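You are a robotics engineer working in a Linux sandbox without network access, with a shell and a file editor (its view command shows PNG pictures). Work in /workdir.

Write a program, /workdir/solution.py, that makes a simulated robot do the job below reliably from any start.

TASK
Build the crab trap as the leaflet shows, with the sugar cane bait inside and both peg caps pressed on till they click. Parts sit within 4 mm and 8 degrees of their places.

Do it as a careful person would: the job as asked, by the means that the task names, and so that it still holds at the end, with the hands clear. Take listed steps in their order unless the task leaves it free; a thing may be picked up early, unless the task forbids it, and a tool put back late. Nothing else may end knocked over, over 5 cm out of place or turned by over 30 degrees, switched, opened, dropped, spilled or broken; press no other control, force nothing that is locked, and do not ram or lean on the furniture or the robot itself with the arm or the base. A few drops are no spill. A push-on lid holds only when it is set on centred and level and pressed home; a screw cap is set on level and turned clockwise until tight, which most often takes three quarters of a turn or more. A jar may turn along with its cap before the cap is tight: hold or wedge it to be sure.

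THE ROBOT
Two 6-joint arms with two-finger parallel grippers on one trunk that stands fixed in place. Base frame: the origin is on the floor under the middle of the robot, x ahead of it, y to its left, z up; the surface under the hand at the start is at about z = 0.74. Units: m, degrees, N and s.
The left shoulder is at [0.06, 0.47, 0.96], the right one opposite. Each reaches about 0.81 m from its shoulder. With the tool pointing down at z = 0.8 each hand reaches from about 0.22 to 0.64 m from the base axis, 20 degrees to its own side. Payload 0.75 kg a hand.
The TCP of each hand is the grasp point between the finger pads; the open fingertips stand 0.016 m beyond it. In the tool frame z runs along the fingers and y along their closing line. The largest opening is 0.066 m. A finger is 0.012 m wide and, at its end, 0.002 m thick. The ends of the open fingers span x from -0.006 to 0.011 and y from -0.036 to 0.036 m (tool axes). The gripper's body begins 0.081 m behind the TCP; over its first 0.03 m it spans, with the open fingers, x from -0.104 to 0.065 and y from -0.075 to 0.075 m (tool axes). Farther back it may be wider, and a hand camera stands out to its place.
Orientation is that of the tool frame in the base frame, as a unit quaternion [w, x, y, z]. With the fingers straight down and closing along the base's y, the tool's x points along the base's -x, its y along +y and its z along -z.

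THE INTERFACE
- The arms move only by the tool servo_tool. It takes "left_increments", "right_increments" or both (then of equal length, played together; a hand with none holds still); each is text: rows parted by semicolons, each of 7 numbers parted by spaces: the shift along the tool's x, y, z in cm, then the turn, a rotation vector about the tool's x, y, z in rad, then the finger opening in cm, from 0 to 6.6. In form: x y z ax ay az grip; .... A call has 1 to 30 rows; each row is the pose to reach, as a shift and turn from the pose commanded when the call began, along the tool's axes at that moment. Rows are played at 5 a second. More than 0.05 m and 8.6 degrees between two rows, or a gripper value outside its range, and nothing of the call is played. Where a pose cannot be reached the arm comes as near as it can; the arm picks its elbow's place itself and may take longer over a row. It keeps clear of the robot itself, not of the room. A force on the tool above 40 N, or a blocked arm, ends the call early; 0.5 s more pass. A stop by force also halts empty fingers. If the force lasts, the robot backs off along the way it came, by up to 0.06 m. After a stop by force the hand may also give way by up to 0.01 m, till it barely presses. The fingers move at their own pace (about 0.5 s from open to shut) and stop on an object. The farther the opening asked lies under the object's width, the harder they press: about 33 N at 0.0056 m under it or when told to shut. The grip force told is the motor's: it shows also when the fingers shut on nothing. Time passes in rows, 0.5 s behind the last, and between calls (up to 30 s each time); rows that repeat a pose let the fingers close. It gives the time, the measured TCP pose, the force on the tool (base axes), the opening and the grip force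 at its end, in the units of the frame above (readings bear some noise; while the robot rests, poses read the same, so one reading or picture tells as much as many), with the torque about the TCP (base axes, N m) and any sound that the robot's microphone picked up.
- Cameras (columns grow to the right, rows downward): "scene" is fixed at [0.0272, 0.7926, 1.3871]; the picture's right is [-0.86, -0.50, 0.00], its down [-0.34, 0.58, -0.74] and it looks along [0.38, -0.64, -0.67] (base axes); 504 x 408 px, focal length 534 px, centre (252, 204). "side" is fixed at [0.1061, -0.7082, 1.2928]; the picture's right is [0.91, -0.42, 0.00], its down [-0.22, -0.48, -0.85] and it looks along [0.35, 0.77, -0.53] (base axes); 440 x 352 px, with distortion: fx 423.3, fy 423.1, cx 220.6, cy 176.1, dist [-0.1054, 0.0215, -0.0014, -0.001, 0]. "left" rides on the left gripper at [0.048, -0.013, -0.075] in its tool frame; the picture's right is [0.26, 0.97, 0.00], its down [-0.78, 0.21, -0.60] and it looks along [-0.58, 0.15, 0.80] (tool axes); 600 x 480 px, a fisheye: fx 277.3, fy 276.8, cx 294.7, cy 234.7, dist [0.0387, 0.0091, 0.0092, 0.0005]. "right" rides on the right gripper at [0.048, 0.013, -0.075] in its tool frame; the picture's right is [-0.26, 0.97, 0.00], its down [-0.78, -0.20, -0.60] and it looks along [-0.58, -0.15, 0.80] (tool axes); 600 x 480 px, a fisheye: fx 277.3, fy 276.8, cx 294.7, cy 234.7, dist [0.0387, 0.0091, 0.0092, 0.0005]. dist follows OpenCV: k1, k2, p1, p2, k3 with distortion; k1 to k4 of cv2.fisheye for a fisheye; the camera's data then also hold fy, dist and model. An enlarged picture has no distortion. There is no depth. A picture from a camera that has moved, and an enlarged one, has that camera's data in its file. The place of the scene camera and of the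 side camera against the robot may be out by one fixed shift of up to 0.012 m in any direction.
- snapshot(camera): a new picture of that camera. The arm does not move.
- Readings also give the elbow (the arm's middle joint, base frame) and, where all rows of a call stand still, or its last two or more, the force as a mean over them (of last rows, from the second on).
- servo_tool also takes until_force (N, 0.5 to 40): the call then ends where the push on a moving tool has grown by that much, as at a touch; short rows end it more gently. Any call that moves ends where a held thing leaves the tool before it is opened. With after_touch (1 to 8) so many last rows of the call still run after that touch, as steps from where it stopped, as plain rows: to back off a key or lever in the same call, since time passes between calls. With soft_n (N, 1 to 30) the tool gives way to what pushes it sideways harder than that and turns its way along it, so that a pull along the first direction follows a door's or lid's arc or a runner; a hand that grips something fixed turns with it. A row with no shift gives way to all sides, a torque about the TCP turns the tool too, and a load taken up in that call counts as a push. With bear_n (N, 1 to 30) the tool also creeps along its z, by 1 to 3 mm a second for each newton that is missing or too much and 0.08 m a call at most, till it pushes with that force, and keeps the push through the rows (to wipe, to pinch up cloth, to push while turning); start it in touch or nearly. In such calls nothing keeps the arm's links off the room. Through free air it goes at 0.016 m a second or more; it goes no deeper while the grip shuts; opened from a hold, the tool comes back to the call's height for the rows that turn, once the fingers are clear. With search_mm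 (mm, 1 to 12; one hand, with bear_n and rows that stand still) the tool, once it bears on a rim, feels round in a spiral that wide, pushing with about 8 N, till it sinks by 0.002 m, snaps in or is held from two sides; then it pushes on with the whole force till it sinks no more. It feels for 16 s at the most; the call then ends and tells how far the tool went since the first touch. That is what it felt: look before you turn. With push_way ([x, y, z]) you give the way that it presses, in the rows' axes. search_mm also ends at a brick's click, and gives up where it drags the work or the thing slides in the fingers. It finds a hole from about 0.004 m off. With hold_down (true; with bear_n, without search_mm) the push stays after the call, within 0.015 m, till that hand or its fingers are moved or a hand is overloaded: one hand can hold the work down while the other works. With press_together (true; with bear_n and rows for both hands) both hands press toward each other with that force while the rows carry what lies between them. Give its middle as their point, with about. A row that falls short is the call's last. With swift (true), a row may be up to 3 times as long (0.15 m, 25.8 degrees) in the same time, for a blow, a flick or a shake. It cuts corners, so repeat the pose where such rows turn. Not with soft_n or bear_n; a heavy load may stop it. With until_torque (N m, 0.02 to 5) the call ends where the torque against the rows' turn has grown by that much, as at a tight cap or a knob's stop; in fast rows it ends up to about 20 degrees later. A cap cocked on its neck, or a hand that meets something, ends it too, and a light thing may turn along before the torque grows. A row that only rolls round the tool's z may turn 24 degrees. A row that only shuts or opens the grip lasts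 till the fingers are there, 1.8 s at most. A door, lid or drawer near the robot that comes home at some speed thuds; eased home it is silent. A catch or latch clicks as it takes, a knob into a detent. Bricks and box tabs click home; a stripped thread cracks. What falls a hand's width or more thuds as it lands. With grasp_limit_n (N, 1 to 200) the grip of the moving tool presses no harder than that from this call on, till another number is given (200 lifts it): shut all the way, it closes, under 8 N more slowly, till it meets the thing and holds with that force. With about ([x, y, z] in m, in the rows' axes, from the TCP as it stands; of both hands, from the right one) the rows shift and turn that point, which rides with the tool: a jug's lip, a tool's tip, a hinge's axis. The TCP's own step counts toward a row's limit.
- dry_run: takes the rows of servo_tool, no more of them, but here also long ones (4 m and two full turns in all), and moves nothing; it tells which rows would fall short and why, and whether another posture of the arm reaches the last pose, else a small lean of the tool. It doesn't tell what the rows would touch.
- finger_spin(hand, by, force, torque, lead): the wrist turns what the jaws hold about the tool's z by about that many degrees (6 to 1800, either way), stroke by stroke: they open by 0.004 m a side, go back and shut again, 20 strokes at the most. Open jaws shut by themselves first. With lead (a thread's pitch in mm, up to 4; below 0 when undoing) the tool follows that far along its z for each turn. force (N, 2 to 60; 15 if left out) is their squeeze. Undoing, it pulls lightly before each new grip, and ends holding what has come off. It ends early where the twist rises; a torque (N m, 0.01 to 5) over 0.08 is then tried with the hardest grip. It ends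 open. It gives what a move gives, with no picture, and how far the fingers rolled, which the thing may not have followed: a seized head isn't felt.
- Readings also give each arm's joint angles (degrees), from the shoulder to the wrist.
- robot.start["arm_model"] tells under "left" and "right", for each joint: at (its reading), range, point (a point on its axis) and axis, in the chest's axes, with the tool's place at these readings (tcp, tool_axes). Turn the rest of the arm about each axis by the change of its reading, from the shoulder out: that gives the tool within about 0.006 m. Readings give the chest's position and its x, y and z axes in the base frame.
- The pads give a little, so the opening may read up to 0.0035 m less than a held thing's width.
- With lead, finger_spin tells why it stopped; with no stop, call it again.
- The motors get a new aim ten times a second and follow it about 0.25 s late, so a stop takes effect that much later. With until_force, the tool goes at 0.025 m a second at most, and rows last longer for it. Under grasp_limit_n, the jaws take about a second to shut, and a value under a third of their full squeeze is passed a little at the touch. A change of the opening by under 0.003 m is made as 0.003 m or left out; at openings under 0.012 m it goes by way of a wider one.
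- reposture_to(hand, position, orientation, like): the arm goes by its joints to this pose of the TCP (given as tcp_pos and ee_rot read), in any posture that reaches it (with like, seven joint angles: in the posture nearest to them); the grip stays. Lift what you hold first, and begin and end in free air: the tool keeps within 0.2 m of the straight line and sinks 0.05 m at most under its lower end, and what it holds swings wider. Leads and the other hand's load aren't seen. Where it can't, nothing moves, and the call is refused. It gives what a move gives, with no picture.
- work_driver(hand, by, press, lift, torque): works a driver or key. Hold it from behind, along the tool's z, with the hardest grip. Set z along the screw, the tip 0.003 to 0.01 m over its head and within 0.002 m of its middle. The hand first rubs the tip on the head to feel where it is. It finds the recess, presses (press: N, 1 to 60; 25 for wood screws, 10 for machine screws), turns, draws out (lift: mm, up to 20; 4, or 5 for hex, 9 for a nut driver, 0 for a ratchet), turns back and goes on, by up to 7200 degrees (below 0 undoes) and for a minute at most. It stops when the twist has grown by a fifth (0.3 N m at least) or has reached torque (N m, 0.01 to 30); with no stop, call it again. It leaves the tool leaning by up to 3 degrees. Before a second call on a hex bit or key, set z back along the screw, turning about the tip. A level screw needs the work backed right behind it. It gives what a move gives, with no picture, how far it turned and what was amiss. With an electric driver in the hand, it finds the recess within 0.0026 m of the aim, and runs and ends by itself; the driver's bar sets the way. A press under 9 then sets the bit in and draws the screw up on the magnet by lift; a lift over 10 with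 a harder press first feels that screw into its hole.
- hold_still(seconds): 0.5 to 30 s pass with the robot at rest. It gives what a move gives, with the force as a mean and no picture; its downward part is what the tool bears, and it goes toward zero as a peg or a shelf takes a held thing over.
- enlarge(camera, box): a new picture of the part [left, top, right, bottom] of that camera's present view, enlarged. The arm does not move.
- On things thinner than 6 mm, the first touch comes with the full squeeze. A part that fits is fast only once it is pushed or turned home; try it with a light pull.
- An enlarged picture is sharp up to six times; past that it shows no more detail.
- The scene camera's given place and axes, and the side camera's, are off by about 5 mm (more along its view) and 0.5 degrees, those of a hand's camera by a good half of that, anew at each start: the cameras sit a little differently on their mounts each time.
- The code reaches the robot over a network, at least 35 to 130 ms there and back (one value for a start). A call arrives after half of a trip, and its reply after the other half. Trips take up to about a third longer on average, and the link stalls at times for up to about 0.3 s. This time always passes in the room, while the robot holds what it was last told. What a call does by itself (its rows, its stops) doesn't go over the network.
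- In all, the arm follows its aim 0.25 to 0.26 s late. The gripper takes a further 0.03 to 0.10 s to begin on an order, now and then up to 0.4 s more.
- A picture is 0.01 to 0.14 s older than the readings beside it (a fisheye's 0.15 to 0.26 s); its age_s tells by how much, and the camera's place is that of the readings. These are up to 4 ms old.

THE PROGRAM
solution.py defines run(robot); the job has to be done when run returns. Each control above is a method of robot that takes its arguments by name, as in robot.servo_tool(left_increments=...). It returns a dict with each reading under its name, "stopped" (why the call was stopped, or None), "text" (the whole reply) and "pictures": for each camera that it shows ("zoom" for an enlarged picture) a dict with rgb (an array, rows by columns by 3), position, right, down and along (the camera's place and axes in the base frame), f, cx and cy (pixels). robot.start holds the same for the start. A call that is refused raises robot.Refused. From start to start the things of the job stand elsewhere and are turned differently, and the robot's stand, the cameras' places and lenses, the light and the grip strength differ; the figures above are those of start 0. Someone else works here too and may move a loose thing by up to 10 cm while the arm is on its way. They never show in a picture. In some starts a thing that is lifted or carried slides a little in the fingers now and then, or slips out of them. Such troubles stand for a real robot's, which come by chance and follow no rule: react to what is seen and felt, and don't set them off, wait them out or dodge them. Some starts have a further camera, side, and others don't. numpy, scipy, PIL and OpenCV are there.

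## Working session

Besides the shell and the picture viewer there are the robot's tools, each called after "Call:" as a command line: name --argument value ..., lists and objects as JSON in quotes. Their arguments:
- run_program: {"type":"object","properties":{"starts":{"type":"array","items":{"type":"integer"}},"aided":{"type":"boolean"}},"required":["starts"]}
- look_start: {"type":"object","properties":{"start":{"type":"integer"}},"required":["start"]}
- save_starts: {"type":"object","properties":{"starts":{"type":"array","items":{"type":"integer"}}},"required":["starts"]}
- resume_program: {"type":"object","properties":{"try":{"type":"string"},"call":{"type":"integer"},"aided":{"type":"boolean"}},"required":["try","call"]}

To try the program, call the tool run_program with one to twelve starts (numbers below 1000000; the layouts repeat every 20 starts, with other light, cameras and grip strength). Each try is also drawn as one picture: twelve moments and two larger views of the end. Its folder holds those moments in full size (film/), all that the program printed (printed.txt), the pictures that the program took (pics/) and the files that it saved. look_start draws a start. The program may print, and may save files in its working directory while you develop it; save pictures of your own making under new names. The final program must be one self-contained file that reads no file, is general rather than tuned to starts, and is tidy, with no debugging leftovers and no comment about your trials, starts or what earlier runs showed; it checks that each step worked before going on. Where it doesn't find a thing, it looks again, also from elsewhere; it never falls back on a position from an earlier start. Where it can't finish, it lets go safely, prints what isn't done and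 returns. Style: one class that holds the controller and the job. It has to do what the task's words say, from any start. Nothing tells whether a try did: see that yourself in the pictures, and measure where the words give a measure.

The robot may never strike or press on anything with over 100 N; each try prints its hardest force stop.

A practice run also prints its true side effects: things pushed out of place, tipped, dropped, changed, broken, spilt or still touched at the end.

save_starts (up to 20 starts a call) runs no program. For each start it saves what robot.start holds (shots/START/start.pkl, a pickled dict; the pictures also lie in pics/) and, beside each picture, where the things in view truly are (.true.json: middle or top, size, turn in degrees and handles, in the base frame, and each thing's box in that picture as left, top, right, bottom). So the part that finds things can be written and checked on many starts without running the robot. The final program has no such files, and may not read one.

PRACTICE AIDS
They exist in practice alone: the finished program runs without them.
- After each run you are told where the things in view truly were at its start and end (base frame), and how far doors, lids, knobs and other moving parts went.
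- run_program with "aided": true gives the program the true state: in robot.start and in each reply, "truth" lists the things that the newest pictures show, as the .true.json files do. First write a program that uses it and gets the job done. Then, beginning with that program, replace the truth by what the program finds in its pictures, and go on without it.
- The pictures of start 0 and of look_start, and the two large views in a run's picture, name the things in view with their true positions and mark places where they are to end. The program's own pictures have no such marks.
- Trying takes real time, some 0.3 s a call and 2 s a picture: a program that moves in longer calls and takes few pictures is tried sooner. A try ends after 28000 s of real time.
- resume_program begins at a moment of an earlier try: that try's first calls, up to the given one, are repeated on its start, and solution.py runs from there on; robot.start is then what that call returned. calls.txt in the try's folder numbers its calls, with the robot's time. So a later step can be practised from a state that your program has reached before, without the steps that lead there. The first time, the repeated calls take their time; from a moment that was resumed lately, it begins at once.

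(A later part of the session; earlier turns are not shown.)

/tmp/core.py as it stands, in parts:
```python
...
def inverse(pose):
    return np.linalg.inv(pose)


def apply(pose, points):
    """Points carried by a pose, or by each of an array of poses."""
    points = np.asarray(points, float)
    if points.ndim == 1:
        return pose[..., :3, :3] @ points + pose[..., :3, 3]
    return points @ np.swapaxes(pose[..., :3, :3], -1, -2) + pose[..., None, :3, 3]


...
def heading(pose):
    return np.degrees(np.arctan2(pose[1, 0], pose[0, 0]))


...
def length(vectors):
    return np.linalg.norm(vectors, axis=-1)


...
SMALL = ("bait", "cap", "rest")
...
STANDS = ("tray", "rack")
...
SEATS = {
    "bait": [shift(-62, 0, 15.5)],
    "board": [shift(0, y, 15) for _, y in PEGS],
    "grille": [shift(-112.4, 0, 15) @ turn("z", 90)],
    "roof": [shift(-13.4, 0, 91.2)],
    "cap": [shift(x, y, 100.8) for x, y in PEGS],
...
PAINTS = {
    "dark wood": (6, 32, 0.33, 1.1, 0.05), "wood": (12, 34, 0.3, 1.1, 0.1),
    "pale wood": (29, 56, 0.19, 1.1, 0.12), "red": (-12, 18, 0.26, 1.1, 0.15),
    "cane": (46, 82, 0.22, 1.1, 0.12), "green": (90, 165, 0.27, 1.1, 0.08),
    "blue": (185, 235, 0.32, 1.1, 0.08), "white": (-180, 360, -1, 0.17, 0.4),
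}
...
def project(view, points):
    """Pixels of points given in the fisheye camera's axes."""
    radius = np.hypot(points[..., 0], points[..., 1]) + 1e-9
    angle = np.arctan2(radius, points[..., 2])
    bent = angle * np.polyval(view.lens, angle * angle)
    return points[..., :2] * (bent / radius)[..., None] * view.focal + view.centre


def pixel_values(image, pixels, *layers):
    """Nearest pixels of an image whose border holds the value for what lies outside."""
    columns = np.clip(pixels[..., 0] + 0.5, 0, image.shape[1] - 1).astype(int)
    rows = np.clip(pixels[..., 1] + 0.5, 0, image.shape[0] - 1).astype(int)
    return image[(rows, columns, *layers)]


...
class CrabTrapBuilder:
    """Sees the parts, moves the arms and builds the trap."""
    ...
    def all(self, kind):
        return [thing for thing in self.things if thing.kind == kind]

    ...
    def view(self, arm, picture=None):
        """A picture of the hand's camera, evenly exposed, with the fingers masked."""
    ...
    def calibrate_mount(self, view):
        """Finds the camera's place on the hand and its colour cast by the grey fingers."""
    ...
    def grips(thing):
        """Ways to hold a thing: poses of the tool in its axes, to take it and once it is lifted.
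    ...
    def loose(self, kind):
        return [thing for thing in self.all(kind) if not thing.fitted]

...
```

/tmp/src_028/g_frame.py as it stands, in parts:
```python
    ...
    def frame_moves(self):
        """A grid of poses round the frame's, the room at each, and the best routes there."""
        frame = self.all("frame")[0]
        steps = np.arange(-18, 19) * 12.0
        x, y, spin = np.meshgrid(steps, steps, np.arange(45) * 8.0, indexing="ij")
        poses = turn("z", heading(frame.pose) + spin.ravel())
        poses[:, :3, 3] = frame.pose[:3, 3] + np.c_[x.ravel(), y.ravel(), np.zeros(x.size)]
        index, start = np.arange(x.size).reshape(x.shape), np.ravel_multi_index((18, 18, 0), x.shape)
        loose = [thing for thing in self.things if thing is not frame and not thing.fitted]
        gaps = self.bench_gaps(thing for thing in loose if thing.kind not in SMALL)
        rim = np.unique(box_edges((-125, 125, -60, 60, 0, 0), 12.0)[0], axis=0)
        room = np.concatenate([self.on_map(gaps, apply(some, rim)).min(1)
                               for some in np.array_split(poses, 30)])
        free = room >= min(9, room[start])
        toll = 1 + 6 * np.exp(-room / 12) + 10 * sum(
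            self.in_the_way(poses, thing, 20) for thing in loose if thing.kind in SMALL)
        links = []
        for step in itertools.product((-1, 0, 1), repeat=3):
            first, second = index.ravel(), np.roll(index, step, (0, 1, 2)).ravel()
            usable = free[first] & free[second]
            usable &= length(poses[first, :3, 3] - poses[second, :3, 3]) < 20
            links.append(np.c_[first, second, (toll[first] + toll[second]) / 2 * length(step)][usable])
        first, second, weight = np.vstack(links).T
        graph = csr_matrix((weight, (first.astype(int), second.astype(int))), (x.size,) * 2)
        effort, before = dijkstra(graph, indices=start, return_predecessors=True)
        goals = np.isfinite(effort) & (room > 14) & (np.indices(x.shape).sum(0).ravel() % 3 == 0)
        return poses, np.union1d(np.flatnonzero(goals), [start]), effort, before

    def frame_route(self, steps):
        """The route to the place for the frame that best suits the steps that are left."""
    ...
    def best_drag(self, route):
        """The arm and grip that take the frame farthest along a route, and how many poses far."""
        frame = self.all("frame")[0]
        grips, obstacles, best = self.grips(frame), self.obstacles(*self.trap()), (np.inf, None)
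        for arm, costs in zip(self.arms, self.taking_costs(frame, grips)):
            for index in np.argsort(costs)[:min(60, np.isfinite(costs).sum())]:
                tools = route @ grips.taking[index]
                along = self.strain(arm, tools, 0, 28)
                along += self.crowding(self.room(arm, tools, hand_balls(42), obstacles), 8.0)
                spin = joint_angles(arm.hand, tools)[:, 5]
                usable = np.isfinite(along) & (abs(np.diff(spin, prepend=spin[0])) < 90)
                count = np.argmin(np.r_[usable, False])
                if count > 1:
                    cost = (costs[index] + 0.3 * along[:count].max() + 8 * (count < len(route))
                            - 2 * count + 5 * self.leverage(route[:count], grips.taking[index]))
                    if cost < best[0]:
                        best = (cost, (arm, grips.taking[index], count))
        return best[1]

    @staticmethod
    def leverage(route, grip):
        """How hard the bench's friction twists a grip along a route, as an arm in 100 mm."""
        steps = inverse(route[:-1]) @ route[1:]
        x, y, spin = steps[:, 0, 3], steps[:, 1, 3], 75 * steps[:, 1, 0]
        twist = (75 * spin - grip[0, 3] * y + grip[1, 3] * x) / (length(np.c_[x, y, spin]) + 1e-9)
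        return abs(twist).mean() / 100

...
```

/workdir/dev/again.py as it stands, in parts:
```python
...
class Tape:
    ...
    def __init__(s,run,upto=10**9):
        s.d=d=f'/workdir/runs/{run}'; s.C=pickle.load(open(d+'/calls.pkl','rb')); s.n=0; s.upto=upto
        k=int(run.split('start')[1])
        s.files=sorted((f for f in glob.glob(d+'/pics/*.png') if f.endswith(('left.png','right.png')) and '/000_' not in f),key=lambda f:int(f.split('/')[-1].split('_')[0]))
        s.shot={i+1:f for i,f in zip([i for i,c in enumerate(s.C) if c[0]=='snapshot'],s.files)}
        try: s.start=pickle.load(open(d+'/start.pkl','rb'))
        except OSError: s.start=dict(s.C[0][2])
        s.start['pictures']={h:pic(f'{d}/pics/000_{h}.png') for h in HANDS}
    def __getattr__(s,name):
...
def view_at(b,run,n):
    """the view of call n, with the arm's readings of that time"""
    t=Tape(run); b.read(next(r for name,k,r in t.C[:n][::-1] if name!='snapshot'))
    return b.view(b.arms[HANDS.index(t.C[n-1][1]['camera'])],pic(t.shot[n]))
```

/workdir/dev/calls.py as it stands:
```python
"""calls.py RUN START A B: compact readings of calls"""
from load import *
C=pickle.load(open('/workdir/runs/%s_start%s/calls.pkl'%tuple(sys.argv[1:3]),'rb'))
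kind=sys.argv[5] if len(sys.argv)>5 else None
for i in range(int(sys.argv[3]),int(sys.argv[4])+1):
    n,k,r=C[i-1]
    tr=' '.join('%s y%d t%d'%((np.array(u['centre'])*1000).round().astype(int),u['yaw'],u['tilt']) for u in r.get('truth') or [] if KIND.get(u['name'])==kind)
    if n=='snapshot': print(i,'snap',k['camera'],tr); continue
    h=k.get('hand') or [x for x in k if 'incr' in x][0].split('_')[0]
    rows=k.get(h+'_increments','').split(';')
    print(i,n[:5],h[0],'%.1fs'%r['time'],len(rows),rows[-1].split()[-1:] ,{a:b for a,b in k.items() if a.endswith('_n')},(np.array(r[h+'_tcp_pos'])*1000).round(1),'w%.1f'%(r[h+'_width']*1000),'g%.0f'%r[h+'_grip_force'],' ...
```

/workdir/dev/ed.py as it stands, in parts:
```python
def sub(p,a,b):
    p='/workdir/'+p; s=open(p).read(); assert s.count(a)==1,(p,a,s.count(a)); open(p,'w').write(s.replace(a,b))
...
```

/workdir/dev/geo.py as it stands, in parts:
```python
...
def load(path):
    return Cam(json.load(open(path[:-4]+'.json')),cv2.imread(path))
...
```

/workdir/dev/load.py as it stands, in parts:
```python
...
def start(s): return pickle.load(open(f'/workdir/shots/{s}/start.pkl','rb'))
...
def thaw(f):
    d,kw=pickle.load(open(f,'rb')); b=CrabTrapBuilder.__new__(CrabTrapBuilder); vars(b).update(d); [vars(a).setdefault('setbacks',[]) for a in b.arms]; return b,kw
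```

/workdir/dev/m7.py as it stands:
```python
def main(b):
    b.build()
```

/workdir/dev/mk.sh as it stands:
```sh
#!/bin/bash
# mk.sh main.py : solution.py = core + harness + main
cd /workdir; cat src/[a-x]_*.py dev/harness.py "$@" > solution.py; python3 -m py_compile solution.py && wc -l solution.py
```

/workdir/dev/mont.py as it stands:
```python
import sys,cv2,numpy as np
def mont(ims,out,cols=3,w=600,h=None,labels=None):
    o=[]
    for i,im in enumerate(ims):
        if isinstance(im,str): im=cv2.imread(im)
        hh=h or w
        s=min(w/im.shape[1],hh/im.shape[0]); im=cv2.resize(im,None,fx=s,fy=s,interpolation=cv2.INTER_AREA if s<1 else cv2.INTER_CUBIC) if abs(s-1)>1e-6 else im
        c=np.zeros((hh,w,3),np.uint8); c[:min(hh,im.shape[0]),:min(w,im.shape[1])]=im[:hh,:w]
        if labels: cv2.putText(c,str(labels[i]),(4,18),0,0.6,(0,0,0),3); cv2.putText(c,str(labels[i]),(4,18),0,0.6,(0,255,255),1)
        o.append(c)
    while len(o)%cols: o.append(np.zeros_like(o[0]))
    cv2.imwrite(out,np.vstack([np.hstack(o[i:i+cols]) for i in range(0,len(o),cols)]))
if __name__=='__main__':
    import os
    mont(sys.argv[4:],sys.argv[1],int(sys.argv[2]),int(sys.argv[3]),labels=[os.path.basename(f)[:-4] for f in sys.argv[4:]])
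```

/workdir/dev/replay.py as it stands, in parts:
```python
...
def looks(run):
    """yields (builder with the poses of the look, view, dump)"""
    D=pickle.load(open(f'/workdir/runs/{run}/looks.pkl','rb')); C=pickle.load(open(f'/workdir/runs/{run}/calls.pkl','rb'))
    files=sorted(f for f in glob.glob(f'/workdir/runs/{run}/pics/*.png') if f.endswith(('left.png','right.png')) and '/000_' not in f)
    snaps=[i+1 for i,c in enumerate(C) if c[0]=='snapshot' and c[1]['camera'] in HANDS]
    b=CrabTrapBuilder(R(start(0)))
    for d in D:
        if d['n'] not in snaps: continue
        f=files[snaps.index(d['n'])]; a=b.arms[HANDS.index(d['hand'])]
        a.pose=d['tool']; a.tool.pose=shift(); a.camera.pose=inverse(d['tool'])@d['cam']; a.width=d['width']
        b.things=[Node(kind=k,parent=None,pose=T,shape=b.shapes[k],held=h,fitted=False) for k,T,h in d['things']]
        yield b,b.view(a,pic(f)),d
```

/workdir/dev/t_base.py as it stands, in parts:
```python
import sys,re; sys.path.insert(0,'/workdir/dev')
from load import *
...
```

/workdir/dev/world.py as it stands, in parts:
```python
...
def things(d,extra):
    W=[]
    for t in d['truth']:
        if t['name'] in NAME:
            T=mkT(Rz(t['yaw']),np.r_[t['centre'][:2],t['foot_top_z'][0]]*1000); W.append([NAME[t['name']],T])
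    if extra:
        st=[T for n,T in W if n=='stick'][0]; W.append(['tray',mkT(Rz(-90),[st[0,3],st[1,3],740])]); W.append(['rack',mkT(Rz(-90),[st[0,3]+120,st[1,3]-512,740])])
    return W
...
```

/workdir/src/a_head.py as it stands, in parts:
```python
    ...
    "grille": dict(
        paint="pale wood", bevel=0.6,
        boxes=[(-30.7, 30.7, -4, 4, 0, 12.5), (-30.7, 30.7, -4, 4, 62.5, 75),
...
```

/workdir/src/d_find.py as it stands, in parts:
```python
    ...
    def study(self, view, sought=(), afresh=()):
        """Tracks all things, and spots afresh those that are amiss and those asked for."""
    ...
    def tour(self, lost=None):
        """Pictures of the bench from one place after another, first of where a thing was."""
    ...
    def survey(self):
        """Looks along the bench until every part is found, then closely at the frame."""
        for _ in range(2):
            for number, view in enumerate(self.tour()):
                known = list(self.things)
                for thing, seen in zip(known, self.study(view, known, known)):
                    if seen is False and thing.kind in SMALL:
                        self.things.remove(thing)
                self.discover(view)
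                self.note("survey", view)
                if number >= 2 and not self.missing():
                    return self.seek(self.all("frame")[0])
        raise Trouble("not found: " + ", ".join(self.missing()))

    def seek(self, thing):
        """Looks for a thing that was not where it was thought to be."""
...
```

View /tmp/m.jpg

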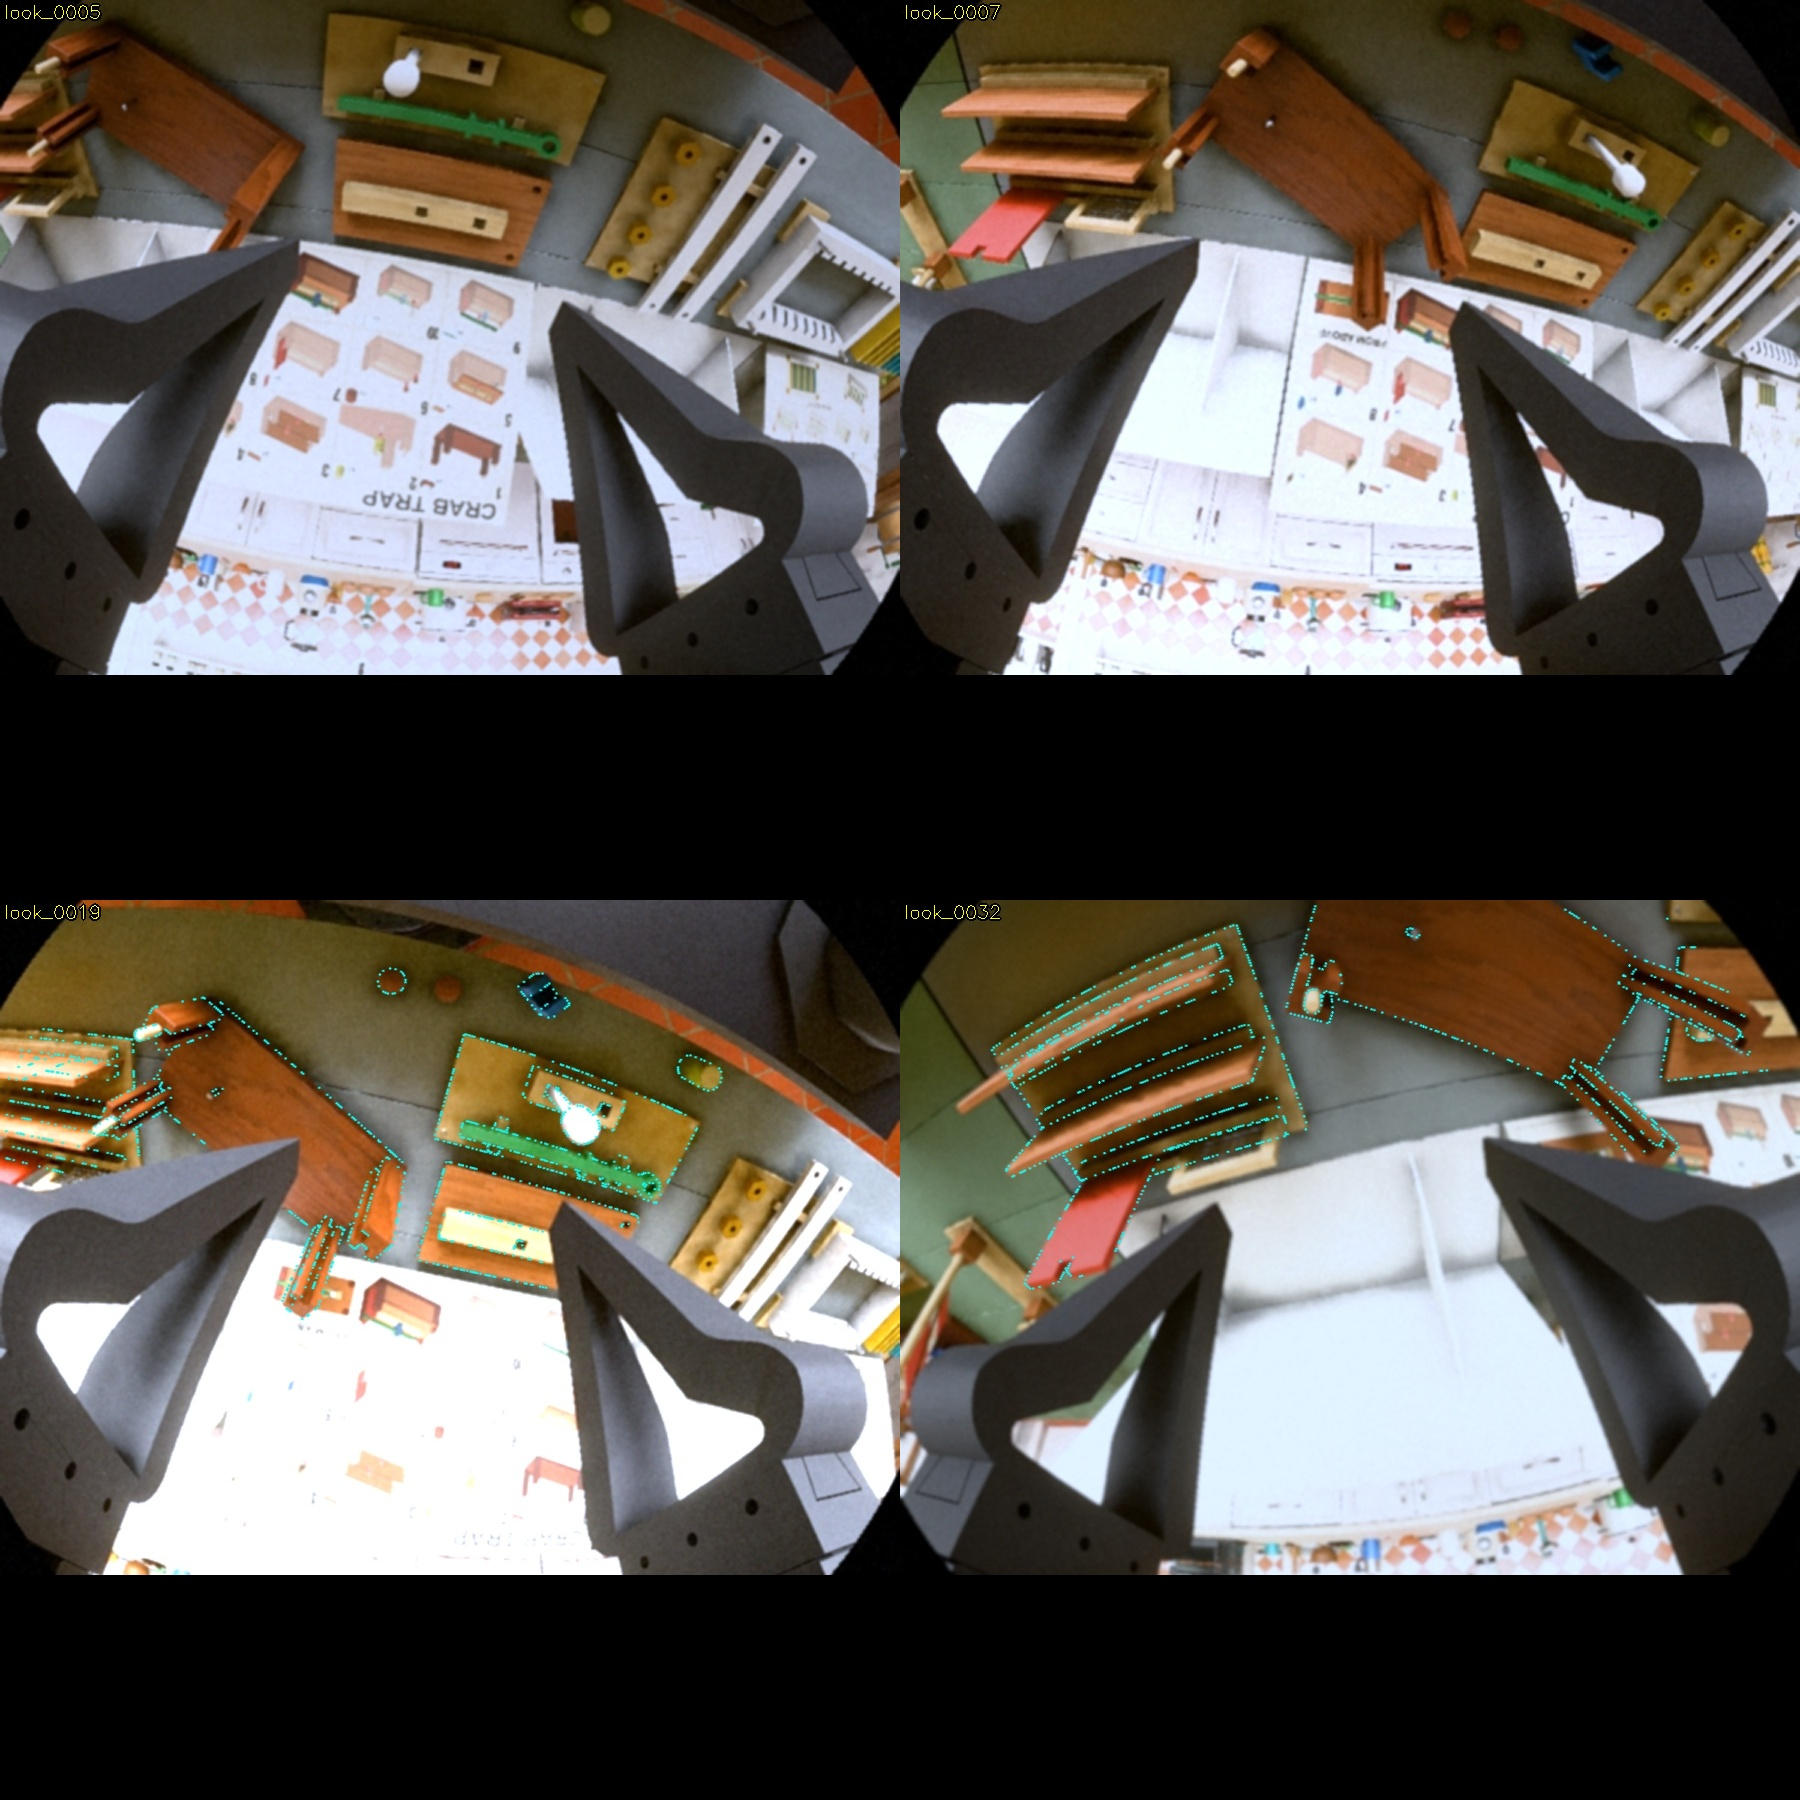

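```bash
cd /workdir && cat > /tmp/t113.py <<'E'
import sys; sys.path.insert(0,'/workdir/dev')
from again import *
run='031_start113'
t=Tape(run); b=CrabTrapBuilder(t)
for arm in b.arms: b.calibrate_mount(b.view(arm,t.start['pictures'][arm.hand])); print(arm.cast)
D={d['n']:d for d in pickle.load(open(f'/workdir/runs/{run}/looks.pkl','rb'))}
ims=[]
for n in (5,7,37,43):
    v=view_at(b,run,n)
    P=v.paints; names=list(PAINTS)
    im=np.clip(v.image*1.2,0,255).astype(np.uint8)[...,::-1]
    pm=np.dstack([P[...,names.index('blue')],P[...,names.index('pale wood')],P[...,names.index('wood')]])*255
    ims.append(np.hstack([im[:300],pm[:300].astype(np.uint8)]))
    hsv=cv2.cvtColor(v.image/255,cv2.COLOR_RGB2HSV)
    for k,T,_ in D[51]['things']:
        if k in('rest','tray','bait'):
            px=project(v,apply(inverse(D[n]['cam']),apply(T,b.shapes[k].inner)))
            h=pixel_values(hsv,px); print(n,k,np.percentile(h,(20,50,80),axis=0).T.round(2).tolist())
cv2.imwrite('/tmp/m.jpg',cv2.resize(np.vstack(ims),None,fx=1.3,fy=1.3))
E
python3 /tmp/t113.py
```

```text
[1.11 1.   0.84]
[1.08 1.   0.89]
5 tray [[38.14, 40.33, 46.58], [0.53, 0.73, 0.86], [0.18, 0.27, 0.37]]
5 bait [[44.0, 47.52, 50.04], [0.71, 0.74, 0.87], [0.14, 0.23, 0.3]]
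5 rest [[45.19, 46.88, 48.07], [0.74, 0.75, 0.77], [0.15, 0.16, 0.16]]
7 tray [[39.1, 41.44, 52.15], [0.54, 0.77, 0.94], [0.14, 0.24, 0.36]]
7 bait [[47.27, 49.59, 51.76], [0.57, 0.66, 0.76], [0.17, 0.19, 0.25]]
7 rest [[47.89, 194.49, 206.02], [0.59, 0.75, 0.86], [0.09, 0.15, 0.18]]
37 tray [[37.81, 40.2, 125.13], [0.53, 0.62, 0.91], [0.19, 0.38, 0.43]]
37 bait [[41.76, 52.61, 55.46], [0.35, 0.93, 0.97], [0.12, 0.19, 0.27]]
37 rest [[154.94, 202.78, 212.43], [0.17, 0.61, 0.89], [0.06, 0.08, 0.12]]
43 tray [[38.25, 39.41, 90.48], [0.5, 0.65, 0.82], [0.24, 0.34, 0.44]]
43 bait [[43.58, 47.75, 55.02], [0.89, 0.94, 0.96], [0.13, 0.21, 0.28]]
43 rest [[185.32, 200.12, 209.56], [0.57, 0.76, 0.91], [0.03, 0.05, 0.14]]
```

View /tmp/m.jpg

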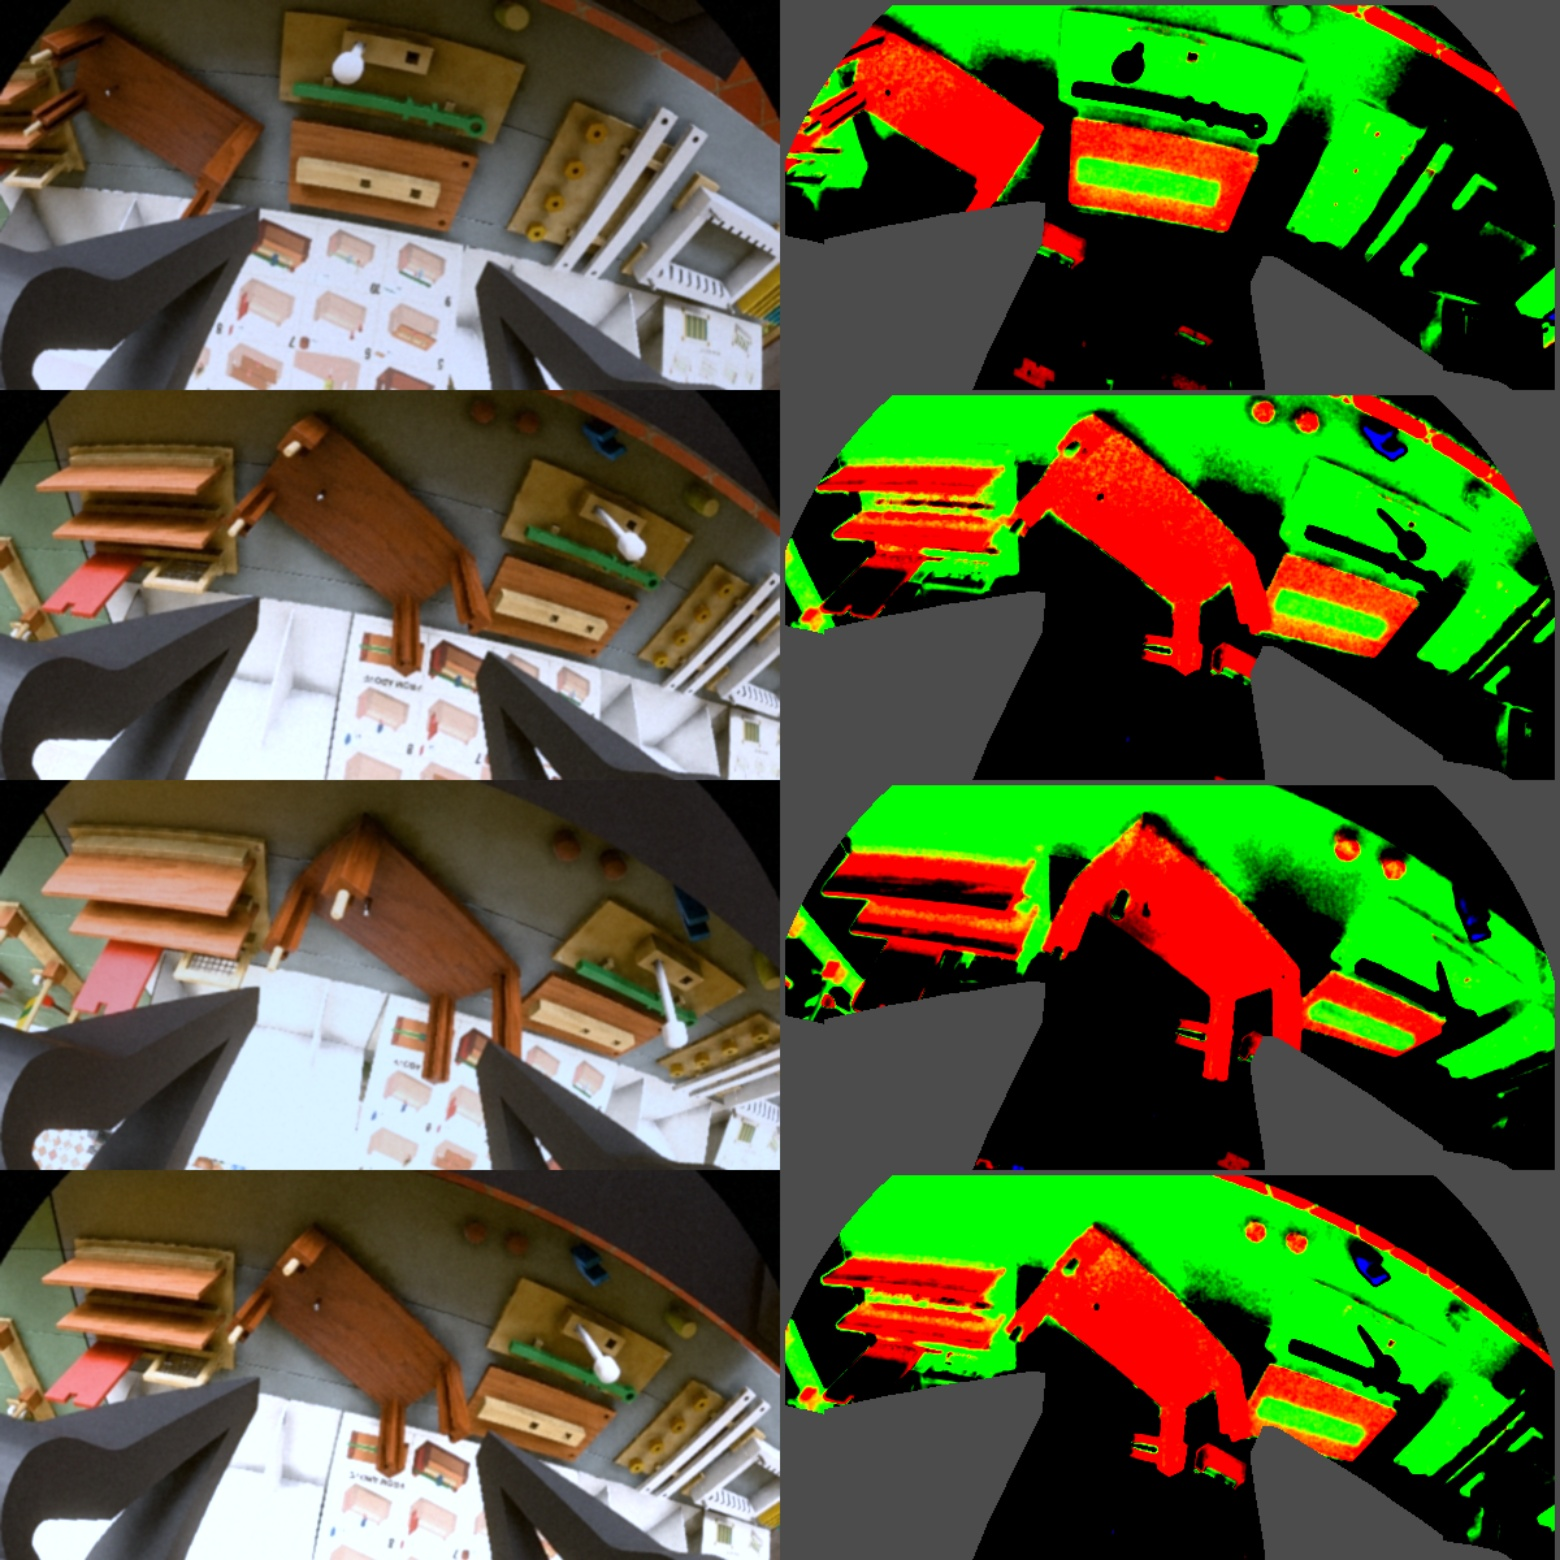

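```bash
cd /workdir && grep -v '^$' runs/031_start108/printed.txt | awk -F'[][]' '$2>=437 && $2<=536' | cut -c1-200 | grep -v 'LOOK' | head -70
```

```text
[439] PLACED cap True [0.2 -0.3 0.2 0 0 0] err [0.5 -0.7 0] 641s
[439] ROUTE 10 [388.4 126.1] -62.07
[447]   dragged [435 79] -4 astray 15 twist -1.6 [0.6 0.1] F [-13 7 3]
[449]   dragged [437 81] -7 astray 70 twist -16.0 [4.4 -0.3] F [-12 7 1]
[453] ROUTE 9 [401.6 128.6] -62.87
[460]   dragged [440 84] -7 astray 38 twist -7.0 [0 0.4] F [-14 8 2]
[464] ROUTE 11 [367.7 120.1] -79.15
[472]   dragged [442 88] -8 astray 38 twist -6.8 [0.2 0.5] F [-15 8 4]
[476] ROUTE 11 [369.9 112.2] -71.80
[483]   dragged [443 91] -8 astray 40 twist -7.2 [0.3 0.5] F [-14 10 2]
[487] ROUTE 10 [370.9 114.9] -71.54
[494]   dragged [442 87] -10 astray 62 twist -12.0 [-1.9 0.7] F [0 2 0]
[498] ROUTE 11 [369.7 111] -74.11
[506]   dragged [444 90] -11 astray 39 twist -6.6 [0 0.3] F [-10 5 2]
[510] ROUTE 10 [371.8 114.3] -74.78
[518]   dragged [435 101] -14 astray 27 twist -3.8 [-0.5 0.4] F [13 -16 -4]
[520]   dragged [420 125] -27 astray 37 twist -11.1 [-2 1] F [10 -12 -4]
[524] ROUTE 5 [395.5 125.2] -58.63
[531]   dragged [405 130] -37 astray 30 twist -5.1 [-0.5 0.2] F [12 -15 -3]
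[535] ROUTE 1 [404.7 129.8] -36.79
[535] WAY door right 7 grip [3 0 108] [-0.64 0 -0.77]
```

```bash
cd /workdir && python3 dev/calls.py 031 108 439 476 frame | cut -c1-220; R=runs/031_start108; ls $R/look_04[4-7]*; python3 dev/mont.py /tmp/m.jpg 2 800 $R/look_0443.jpg $R/look_0447.jpg $R/look_0449.jpg $R/look_0460.jpg
```

```text
439 snap right [417  69 806] y2 t0
440 servo r 649.0s 19 ['3.30000'] {} [ 287.2 -469.1 1080.4] w32.8 g0 F [6. 1. 3.]  
441 servo l 652.2s 13 ['4.30000'] {} [532.4 125.2 915.4] w42.6 g0 F [-9.  9. -2.]  
442 snap left [417  69 806] y2 t0
443 servo l 654.6s 7 ['4.30000'] {} [531.5 125.8 862.2] w42.6 g0 F [ 1. -0.  4.]  
444 snap left [417  69 806] y2 t0
445 servo l 656.5s 4 ['0.00000'] {'grasp_limit_n': 200} [531.5 125.1 861.4] w23.9 g22 F [ 2. -2.  6.]  
446 servo l 658.5s 7 ['0.00000'] {} [547.1 125.1 860.5] w24.1 g22 F [-13.   7.   3.]  
447 snap left [428  82 806] y-4 t0
448 servo l 660.5s 5 ['0.00000'] {} [554.3 120.  859.3] w27.4 g22 F [-12.   7.   1.]  
449 snap left [430  83 806] y-7 t0
450 servo l 661.7s 1 ['0.00000'] {} [554.3 120.1 859.3] w27.4 g22 F [-3.  2. -3.]  
451 servo l 663.0s 3 ['3.60000'] {} [553.9 120.5 858.9] w35.6 g0 F [-2.  1. -2.]  
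452 servo l 665.4s 9 ['3.60000'] {} [554.6 120.3 908.4] w35.6 g0 F [ 2. -1. -4.]  
453 snap left [430  83 806] y-7 t0
454 servo l 669.7s 6 ['4.30000'] {} [549.9 120.2 921.3] w43.5 g0 F [-6.  6.  1.]  
455 snap left [430  83 806] y-7 t0
456 servo l 672.1s 7 ['4.30000'] {} [549.2 121.2 861.6] w43.5 g0 F [1. 0. 3.]  
457 snap left [430  83 806] y-7 t0
458 servo l 674.0s 4 ['0.00000'] {'grasp_limit_n': 200} [549.4 121.7 861.4] w23.9 g23 F [-1.  1.  3.]  
459 servo l 675.8s 6 ['0.00000'] {} [551.8 124.7 861. ] w25.3 g22 F [-14.   8.   2.]  
460 snap left [433  87 806] y-7 t0
461 servo l 677.1s 1 ['0.00000'] {} [551.8 124.9 861. ] w25.3 g22 F [-3.  2. -3.]  
462 servo l 678.5s 3 ['3.60000'] {} [551.9 123.4 861.2] w36.4 g0 F [ 6. -5.  0.]  
463 servo l 680.8s 9 ['3.60000'] {} [552.1 122.7 912.2] w36.4 g0 F [-0. -0. -4.]  
464 snap left [433  87 806] y-7 t0
465 servo l 684.5s 3 ['4.30000'] {} [550.6 122.4 917.4] w43.4 g0 F [-8.  6. -1.]  
466 snap left [433  87 806] y-7 t0
467 servo l 686.9s 7 ['4.30000'] {} [550.7 123.  861.8] w43.4 g0 F [ 0. -0.  3.]  
468 snap left [433  87 806] y-7 t0
469 servo l 688.0s 1 ['4.30000'] {} [551.7 125.  860.9] w43.4 g0 F [-1.  1.  2.]  
470 servo l 689.6s 4 ['0.00000'] {'grasp_limit_n': 200} [552.2 124.5 861. ] w23.9 g22 F [ 2. -3.  1.]  
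471 servo l 691.4s 6 ['0.00000'] {} [554.9 127.1 860.4] w25.3 g22 F [-15.   8.   4.]  
472 snap left [435  91 806] y-8 t0
473 servo l 692.5s 1 ['0.00000'] {} [554.9 127.3 860.5] w25.3 g22 F [-2.  1. -4.]  
474 servo l 693.9s 3 ['3.60000'] {} [554.1 127.8 861.2] w36.4 g0 F [-7.  5. -2.]  
475 servo l 696.3s 9 ['3.60000'] {} [553.9 127.6 911.3] w36.4 g0 F [ 1. -0. -5.]  
476 snap left [435  91 806] y-8 t0
runs/031_start108/look_0442.jpg
runs/031_start108/look_0444.jpg
runs/031_start108/look_0447.jpg
runs/031_start108/look_0449.jpg
runs/031_start108/look_0453.jpg
runs/031_start108/look_0455.jpg
runs/031_start108/look_0457.jpg
runs/031_start108/look_0460.jpg
runs/031_start108/look_0464.jpg
runs/031_start108/look_0466.jpg
runs/031_start108/look_0468.jpg
runs/031_start108/look_0472.jpg
runs/031_start108/look_0476.jpg
runs/031_start108/look_0478.jpg[ WARN:0@0.009] global loadsave.cpp:275 findDecoder imread_('runs/031_start108/look_0443.jpg'): can't open/read file: check file path/integrity
Traceback (most recent call last):
  File "/workdir/dev/mont.py", line 15, in <module>
    mont(sys.argv[4:],sys.argv[1],int(sys.argv[2]),int(sys.argv[3]),labels=[os.path.basename(f)[:-4] for f in sys.argv[4:]])
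    ~~~~^^^^^^^^^^^^^^^^^^^^^^^^^^^^^^^^^^^^^^^^^^^^^^^^^^^^^^^^^^^^^^^^^^^^^^^^^^^^^^^^^^^^^^^^^^^^^^^^^^^^^^^^^^^^^^^^^^^^
  File "/workdir/dev/mont.py", line 7, in mont
    s=min(w/im.shape[1],hh/im.shape[0]); im=cv2.resize(im,None,fx=s,fy=s,interpolation=cv2.INTER_AREA if s<1 else cv2.INTER_CUBIC) if abs(s-1)>1e-6 else im
            ^^^^^^^^
AttributeError: 'NoneType' object has no attribute 'shape'
```

View /tmp/m.jpg

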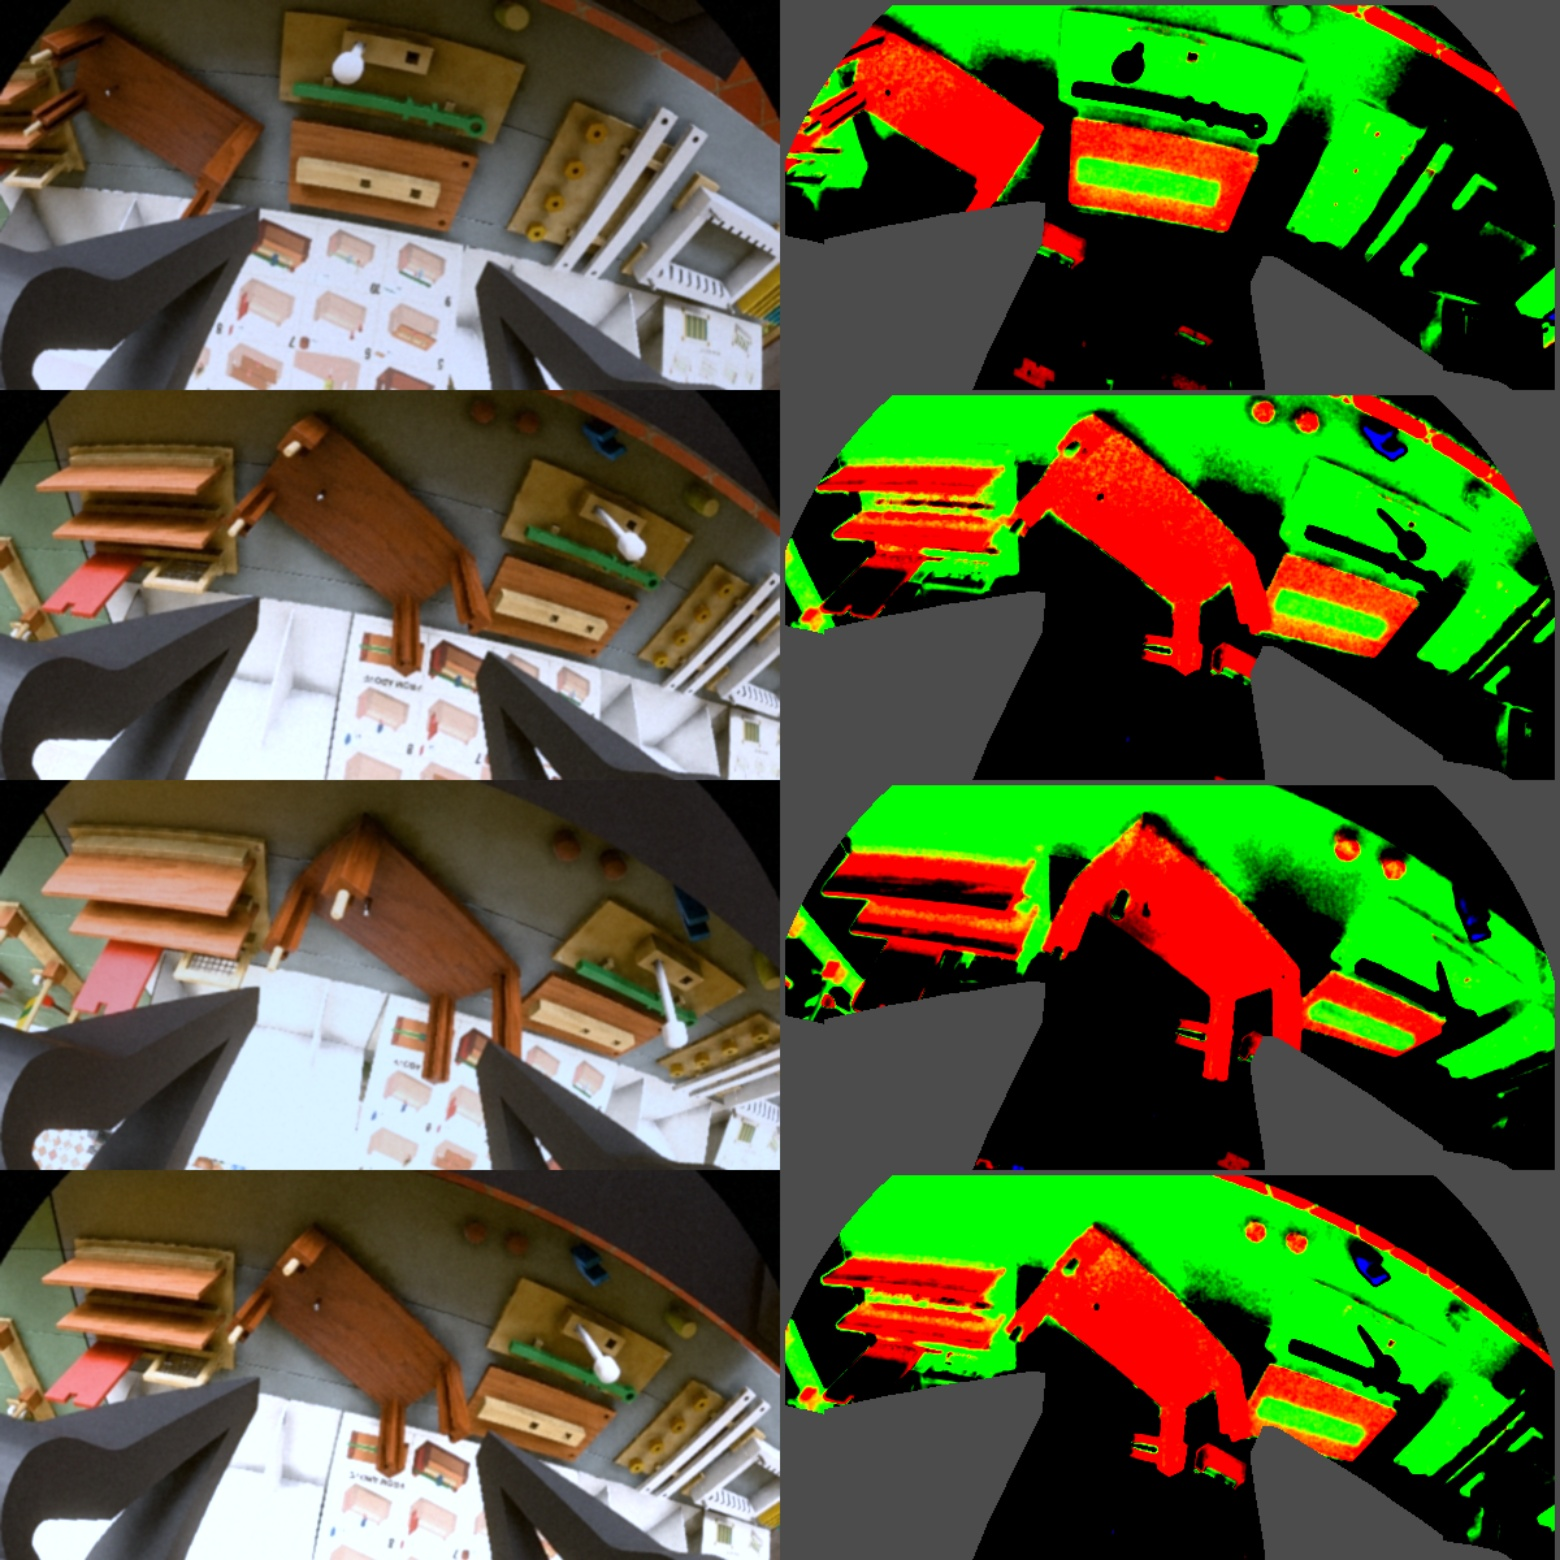

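```bash
cd /workdir && python3 - <<'E'
import sys; sys.path.insert(0,'dev')
from ed import sub
p='src/g_frame.py'
sub(p,'''        """A grid of poses round the frame's, the room at each, and the best routes there."""
        frame = self.all("frame")[0]
''','''        """A grid of poses round the frame's, the room at each, and the best routes there.

        Once it has its roof, the frame is heavy and has to be led by its tall end, like a cart.
        """
        frame, heavy = self.all("frame")[0], not self.loose("roof")
''')
sub(p,'''        links = []
        for step in itertools.product((-1, 0, 1), repeat=3):
            first, second = index.ravel(), np.roll(index, step, (0, 1, 2)).ravel()
            usable = free[first] & free[second]
            usable &= length(poses[first, :3, 3] - poses[second, :3, 3]) < 20
            links.append(np.c_[first, second, (toll[first] + toll[second]) / 2 * length(step)][usable])
''','''        links = []
        for step in itertools.product((-1, 0, 1), repeat=3):
            pairs = np.array([index.ravel(), np.roll(index, step, (0, 1, 2)).ravel()])
            near = length(poses[pairs[0], :3, 3] - poses[pairs[1], :3, 3]) < 20
            pairs = pairs[:, near & free[pairs].all(0)]
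            twist = heavy * self.leverage(*poses[pairs], SEATS["door"][0])
            links.append(np.c_[pairs.T, toll[pairs].mean(0) * length(step) * (1 + 3 * twist ** 2)])
''')
sub(p,'''                    cost = (costs[index] + 0.3 * along[:count].max() + 8 * (count < len(route))
                            - 2 * count + 5 * self.leverage(route[:count], grips.taking[index]))
''','''                    twist = self.leverage(route[:count - 1], route[1:count], grips.taking[index])
                    cost = (costs[index] + 0.3 * along[:count].max() + 8 * (count < len(route))
                            - 2 * count + 5 * twist.mean())
''')
sub(p,'''    def leverage(route, grip):
        """How hard the bench's friction twists a grip along a route, as an arm in 100 mm."""
        steps = inverse(route[:-1]) @ route[1:]
''','''    def leverage(starts, ends, grip):
        """How hard the bench's friction twists a grip on each step, as an arm in 100 mm."""
        steps = inverse(starts) @ ends
''')
sub(p,'''        return abs(twist).mean() / 100''','''        return abs(twist) / 100''')
p='src/d_find.py'
sub(p,'''        """Looks along the bench until every part is found, then closely at the frame."""
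        for _ in range(2):
            for number, view in enumerate(self.tour()):
                known = list(self.things)
                for thing, seen in zip(known, self.study(view, known, known)):
                    if seen is False and thing.kind in SMALL:
                        self.things.remove(thing)
''','''        """Looks along the bench until every part is found, then closely at the frame.

        What later pictures do not bear out is forgotten; after two tours in vain, all is.
        """
        for afresh in (True, False) * 2:
            if afresh:
                self.things, trust = [], {}
            for number, view in enumerate(self.tour()):
                known = list(self.things)
                for thing, seen in zip(known, self.study(view, known, known)):
                    trust[thing] = 1 if seen else trust.get(thing, 0) - (seen is False)
                    if trust[thing] < 0 and thing.kind not in STANDS:
                        self.things.remove(thing)
''')
E
cat > /tmp/t108.py <<'E'
import sys; sys.path.insert(0,'/workdir/dev')
from load import *
for f in sys.argv[1:]:
    b,kw=thaw(f); t0=time.time()
    r=b.frame_route(kw['steps'])
    print(f,kw['steps'][0],'%.0fs'%(time.time()-t0),[(int(p[0,3]),int(p[1,3]),int(heading(p))) for p in r])
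    if len(r)>1:
        arm,grip,count=b.best_drag(r); print(arm.hand,grip[:3,3],count,len(r),b.leverage(r[:-1],r[1:],grip))
E
python3 /tmp/t108.py runs/031_start108/step_0439.pkl runs/031_start103/step_0347.pkl runs/031_start102/step_0186.pkl; grep -h 'ROUTE' runs/031_start103/printed.txt runs/031_start102/printed.txt
```

```text
runs/031_start108/step_0439.pkl door 2s [(424, 66, 1), (424, 78, 9), (436, 90, 9), (448, 102, 9), (460, 102, 1), (448, 102, -6), (436, 114, -6), (436, 126, 1), (448, 126, -6), (460, 126, -14), (448, 126, -22), (436, 126, -30), (424, 126, -38), (412, 126, -46), (400, 126, -54), (388, 126, -62)]
left [111.    47.2  124.43] 16 16 [0.33 0.25 0.25 0.   0.88 1.06 0.38 0.11 0.23 0.63 0.51 0.38 0.26 0.14 0.02]
runs/031_start103/step_0347.pkl door 3s [(336, 17, 0), (348, 29, 0), (336, 29, -7)]
left [112.4   44.91 124.23] 3 3 [0.47 0.84]
runs/031_start102/step_0186.pkl grille 3s [(406, -21, -95), (394, -33, -95), (394, -45, -95), (394, -57, -95), (394, -69, -95), (394, -81, -95), (394, -93, -95), (394, -105, -95), (394, -117, -95)]
left [-110.11  -47.2    83.23] 9 9 [1.07 0.37 0.37 0.37 0.37 0.37 0.37 0.37]
[47] ROUTE 12 [328.2 7.8] 5.92
[59] ROUTE 11 [321.2 8.6] 5.95
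[70] ROUTE 10 [330.1 10] -1.33
[347] ROUTE 8 [337 89.1] -47.46
[360] ROUTE 9 [302.4 79.1] -62.61
[371] ROUTE 1 [334.7 10.9] -3.80
[45] ROUTE 16 [395.9 -12.4] -93.45
[86] ROUTE 1 [406.1 -21.3] -95.35
[186] ROUTE 9 [394.6 -117.4] -95.36
[204] ROUTE 20 [456.8 16.6] -21.46
[225] ROUTE 10 [457.3 6.5] -22.40
```

```bash
cd /workdir && bash dev/mk.sh dev/m7.py
```

```text
2404 solution.py
```

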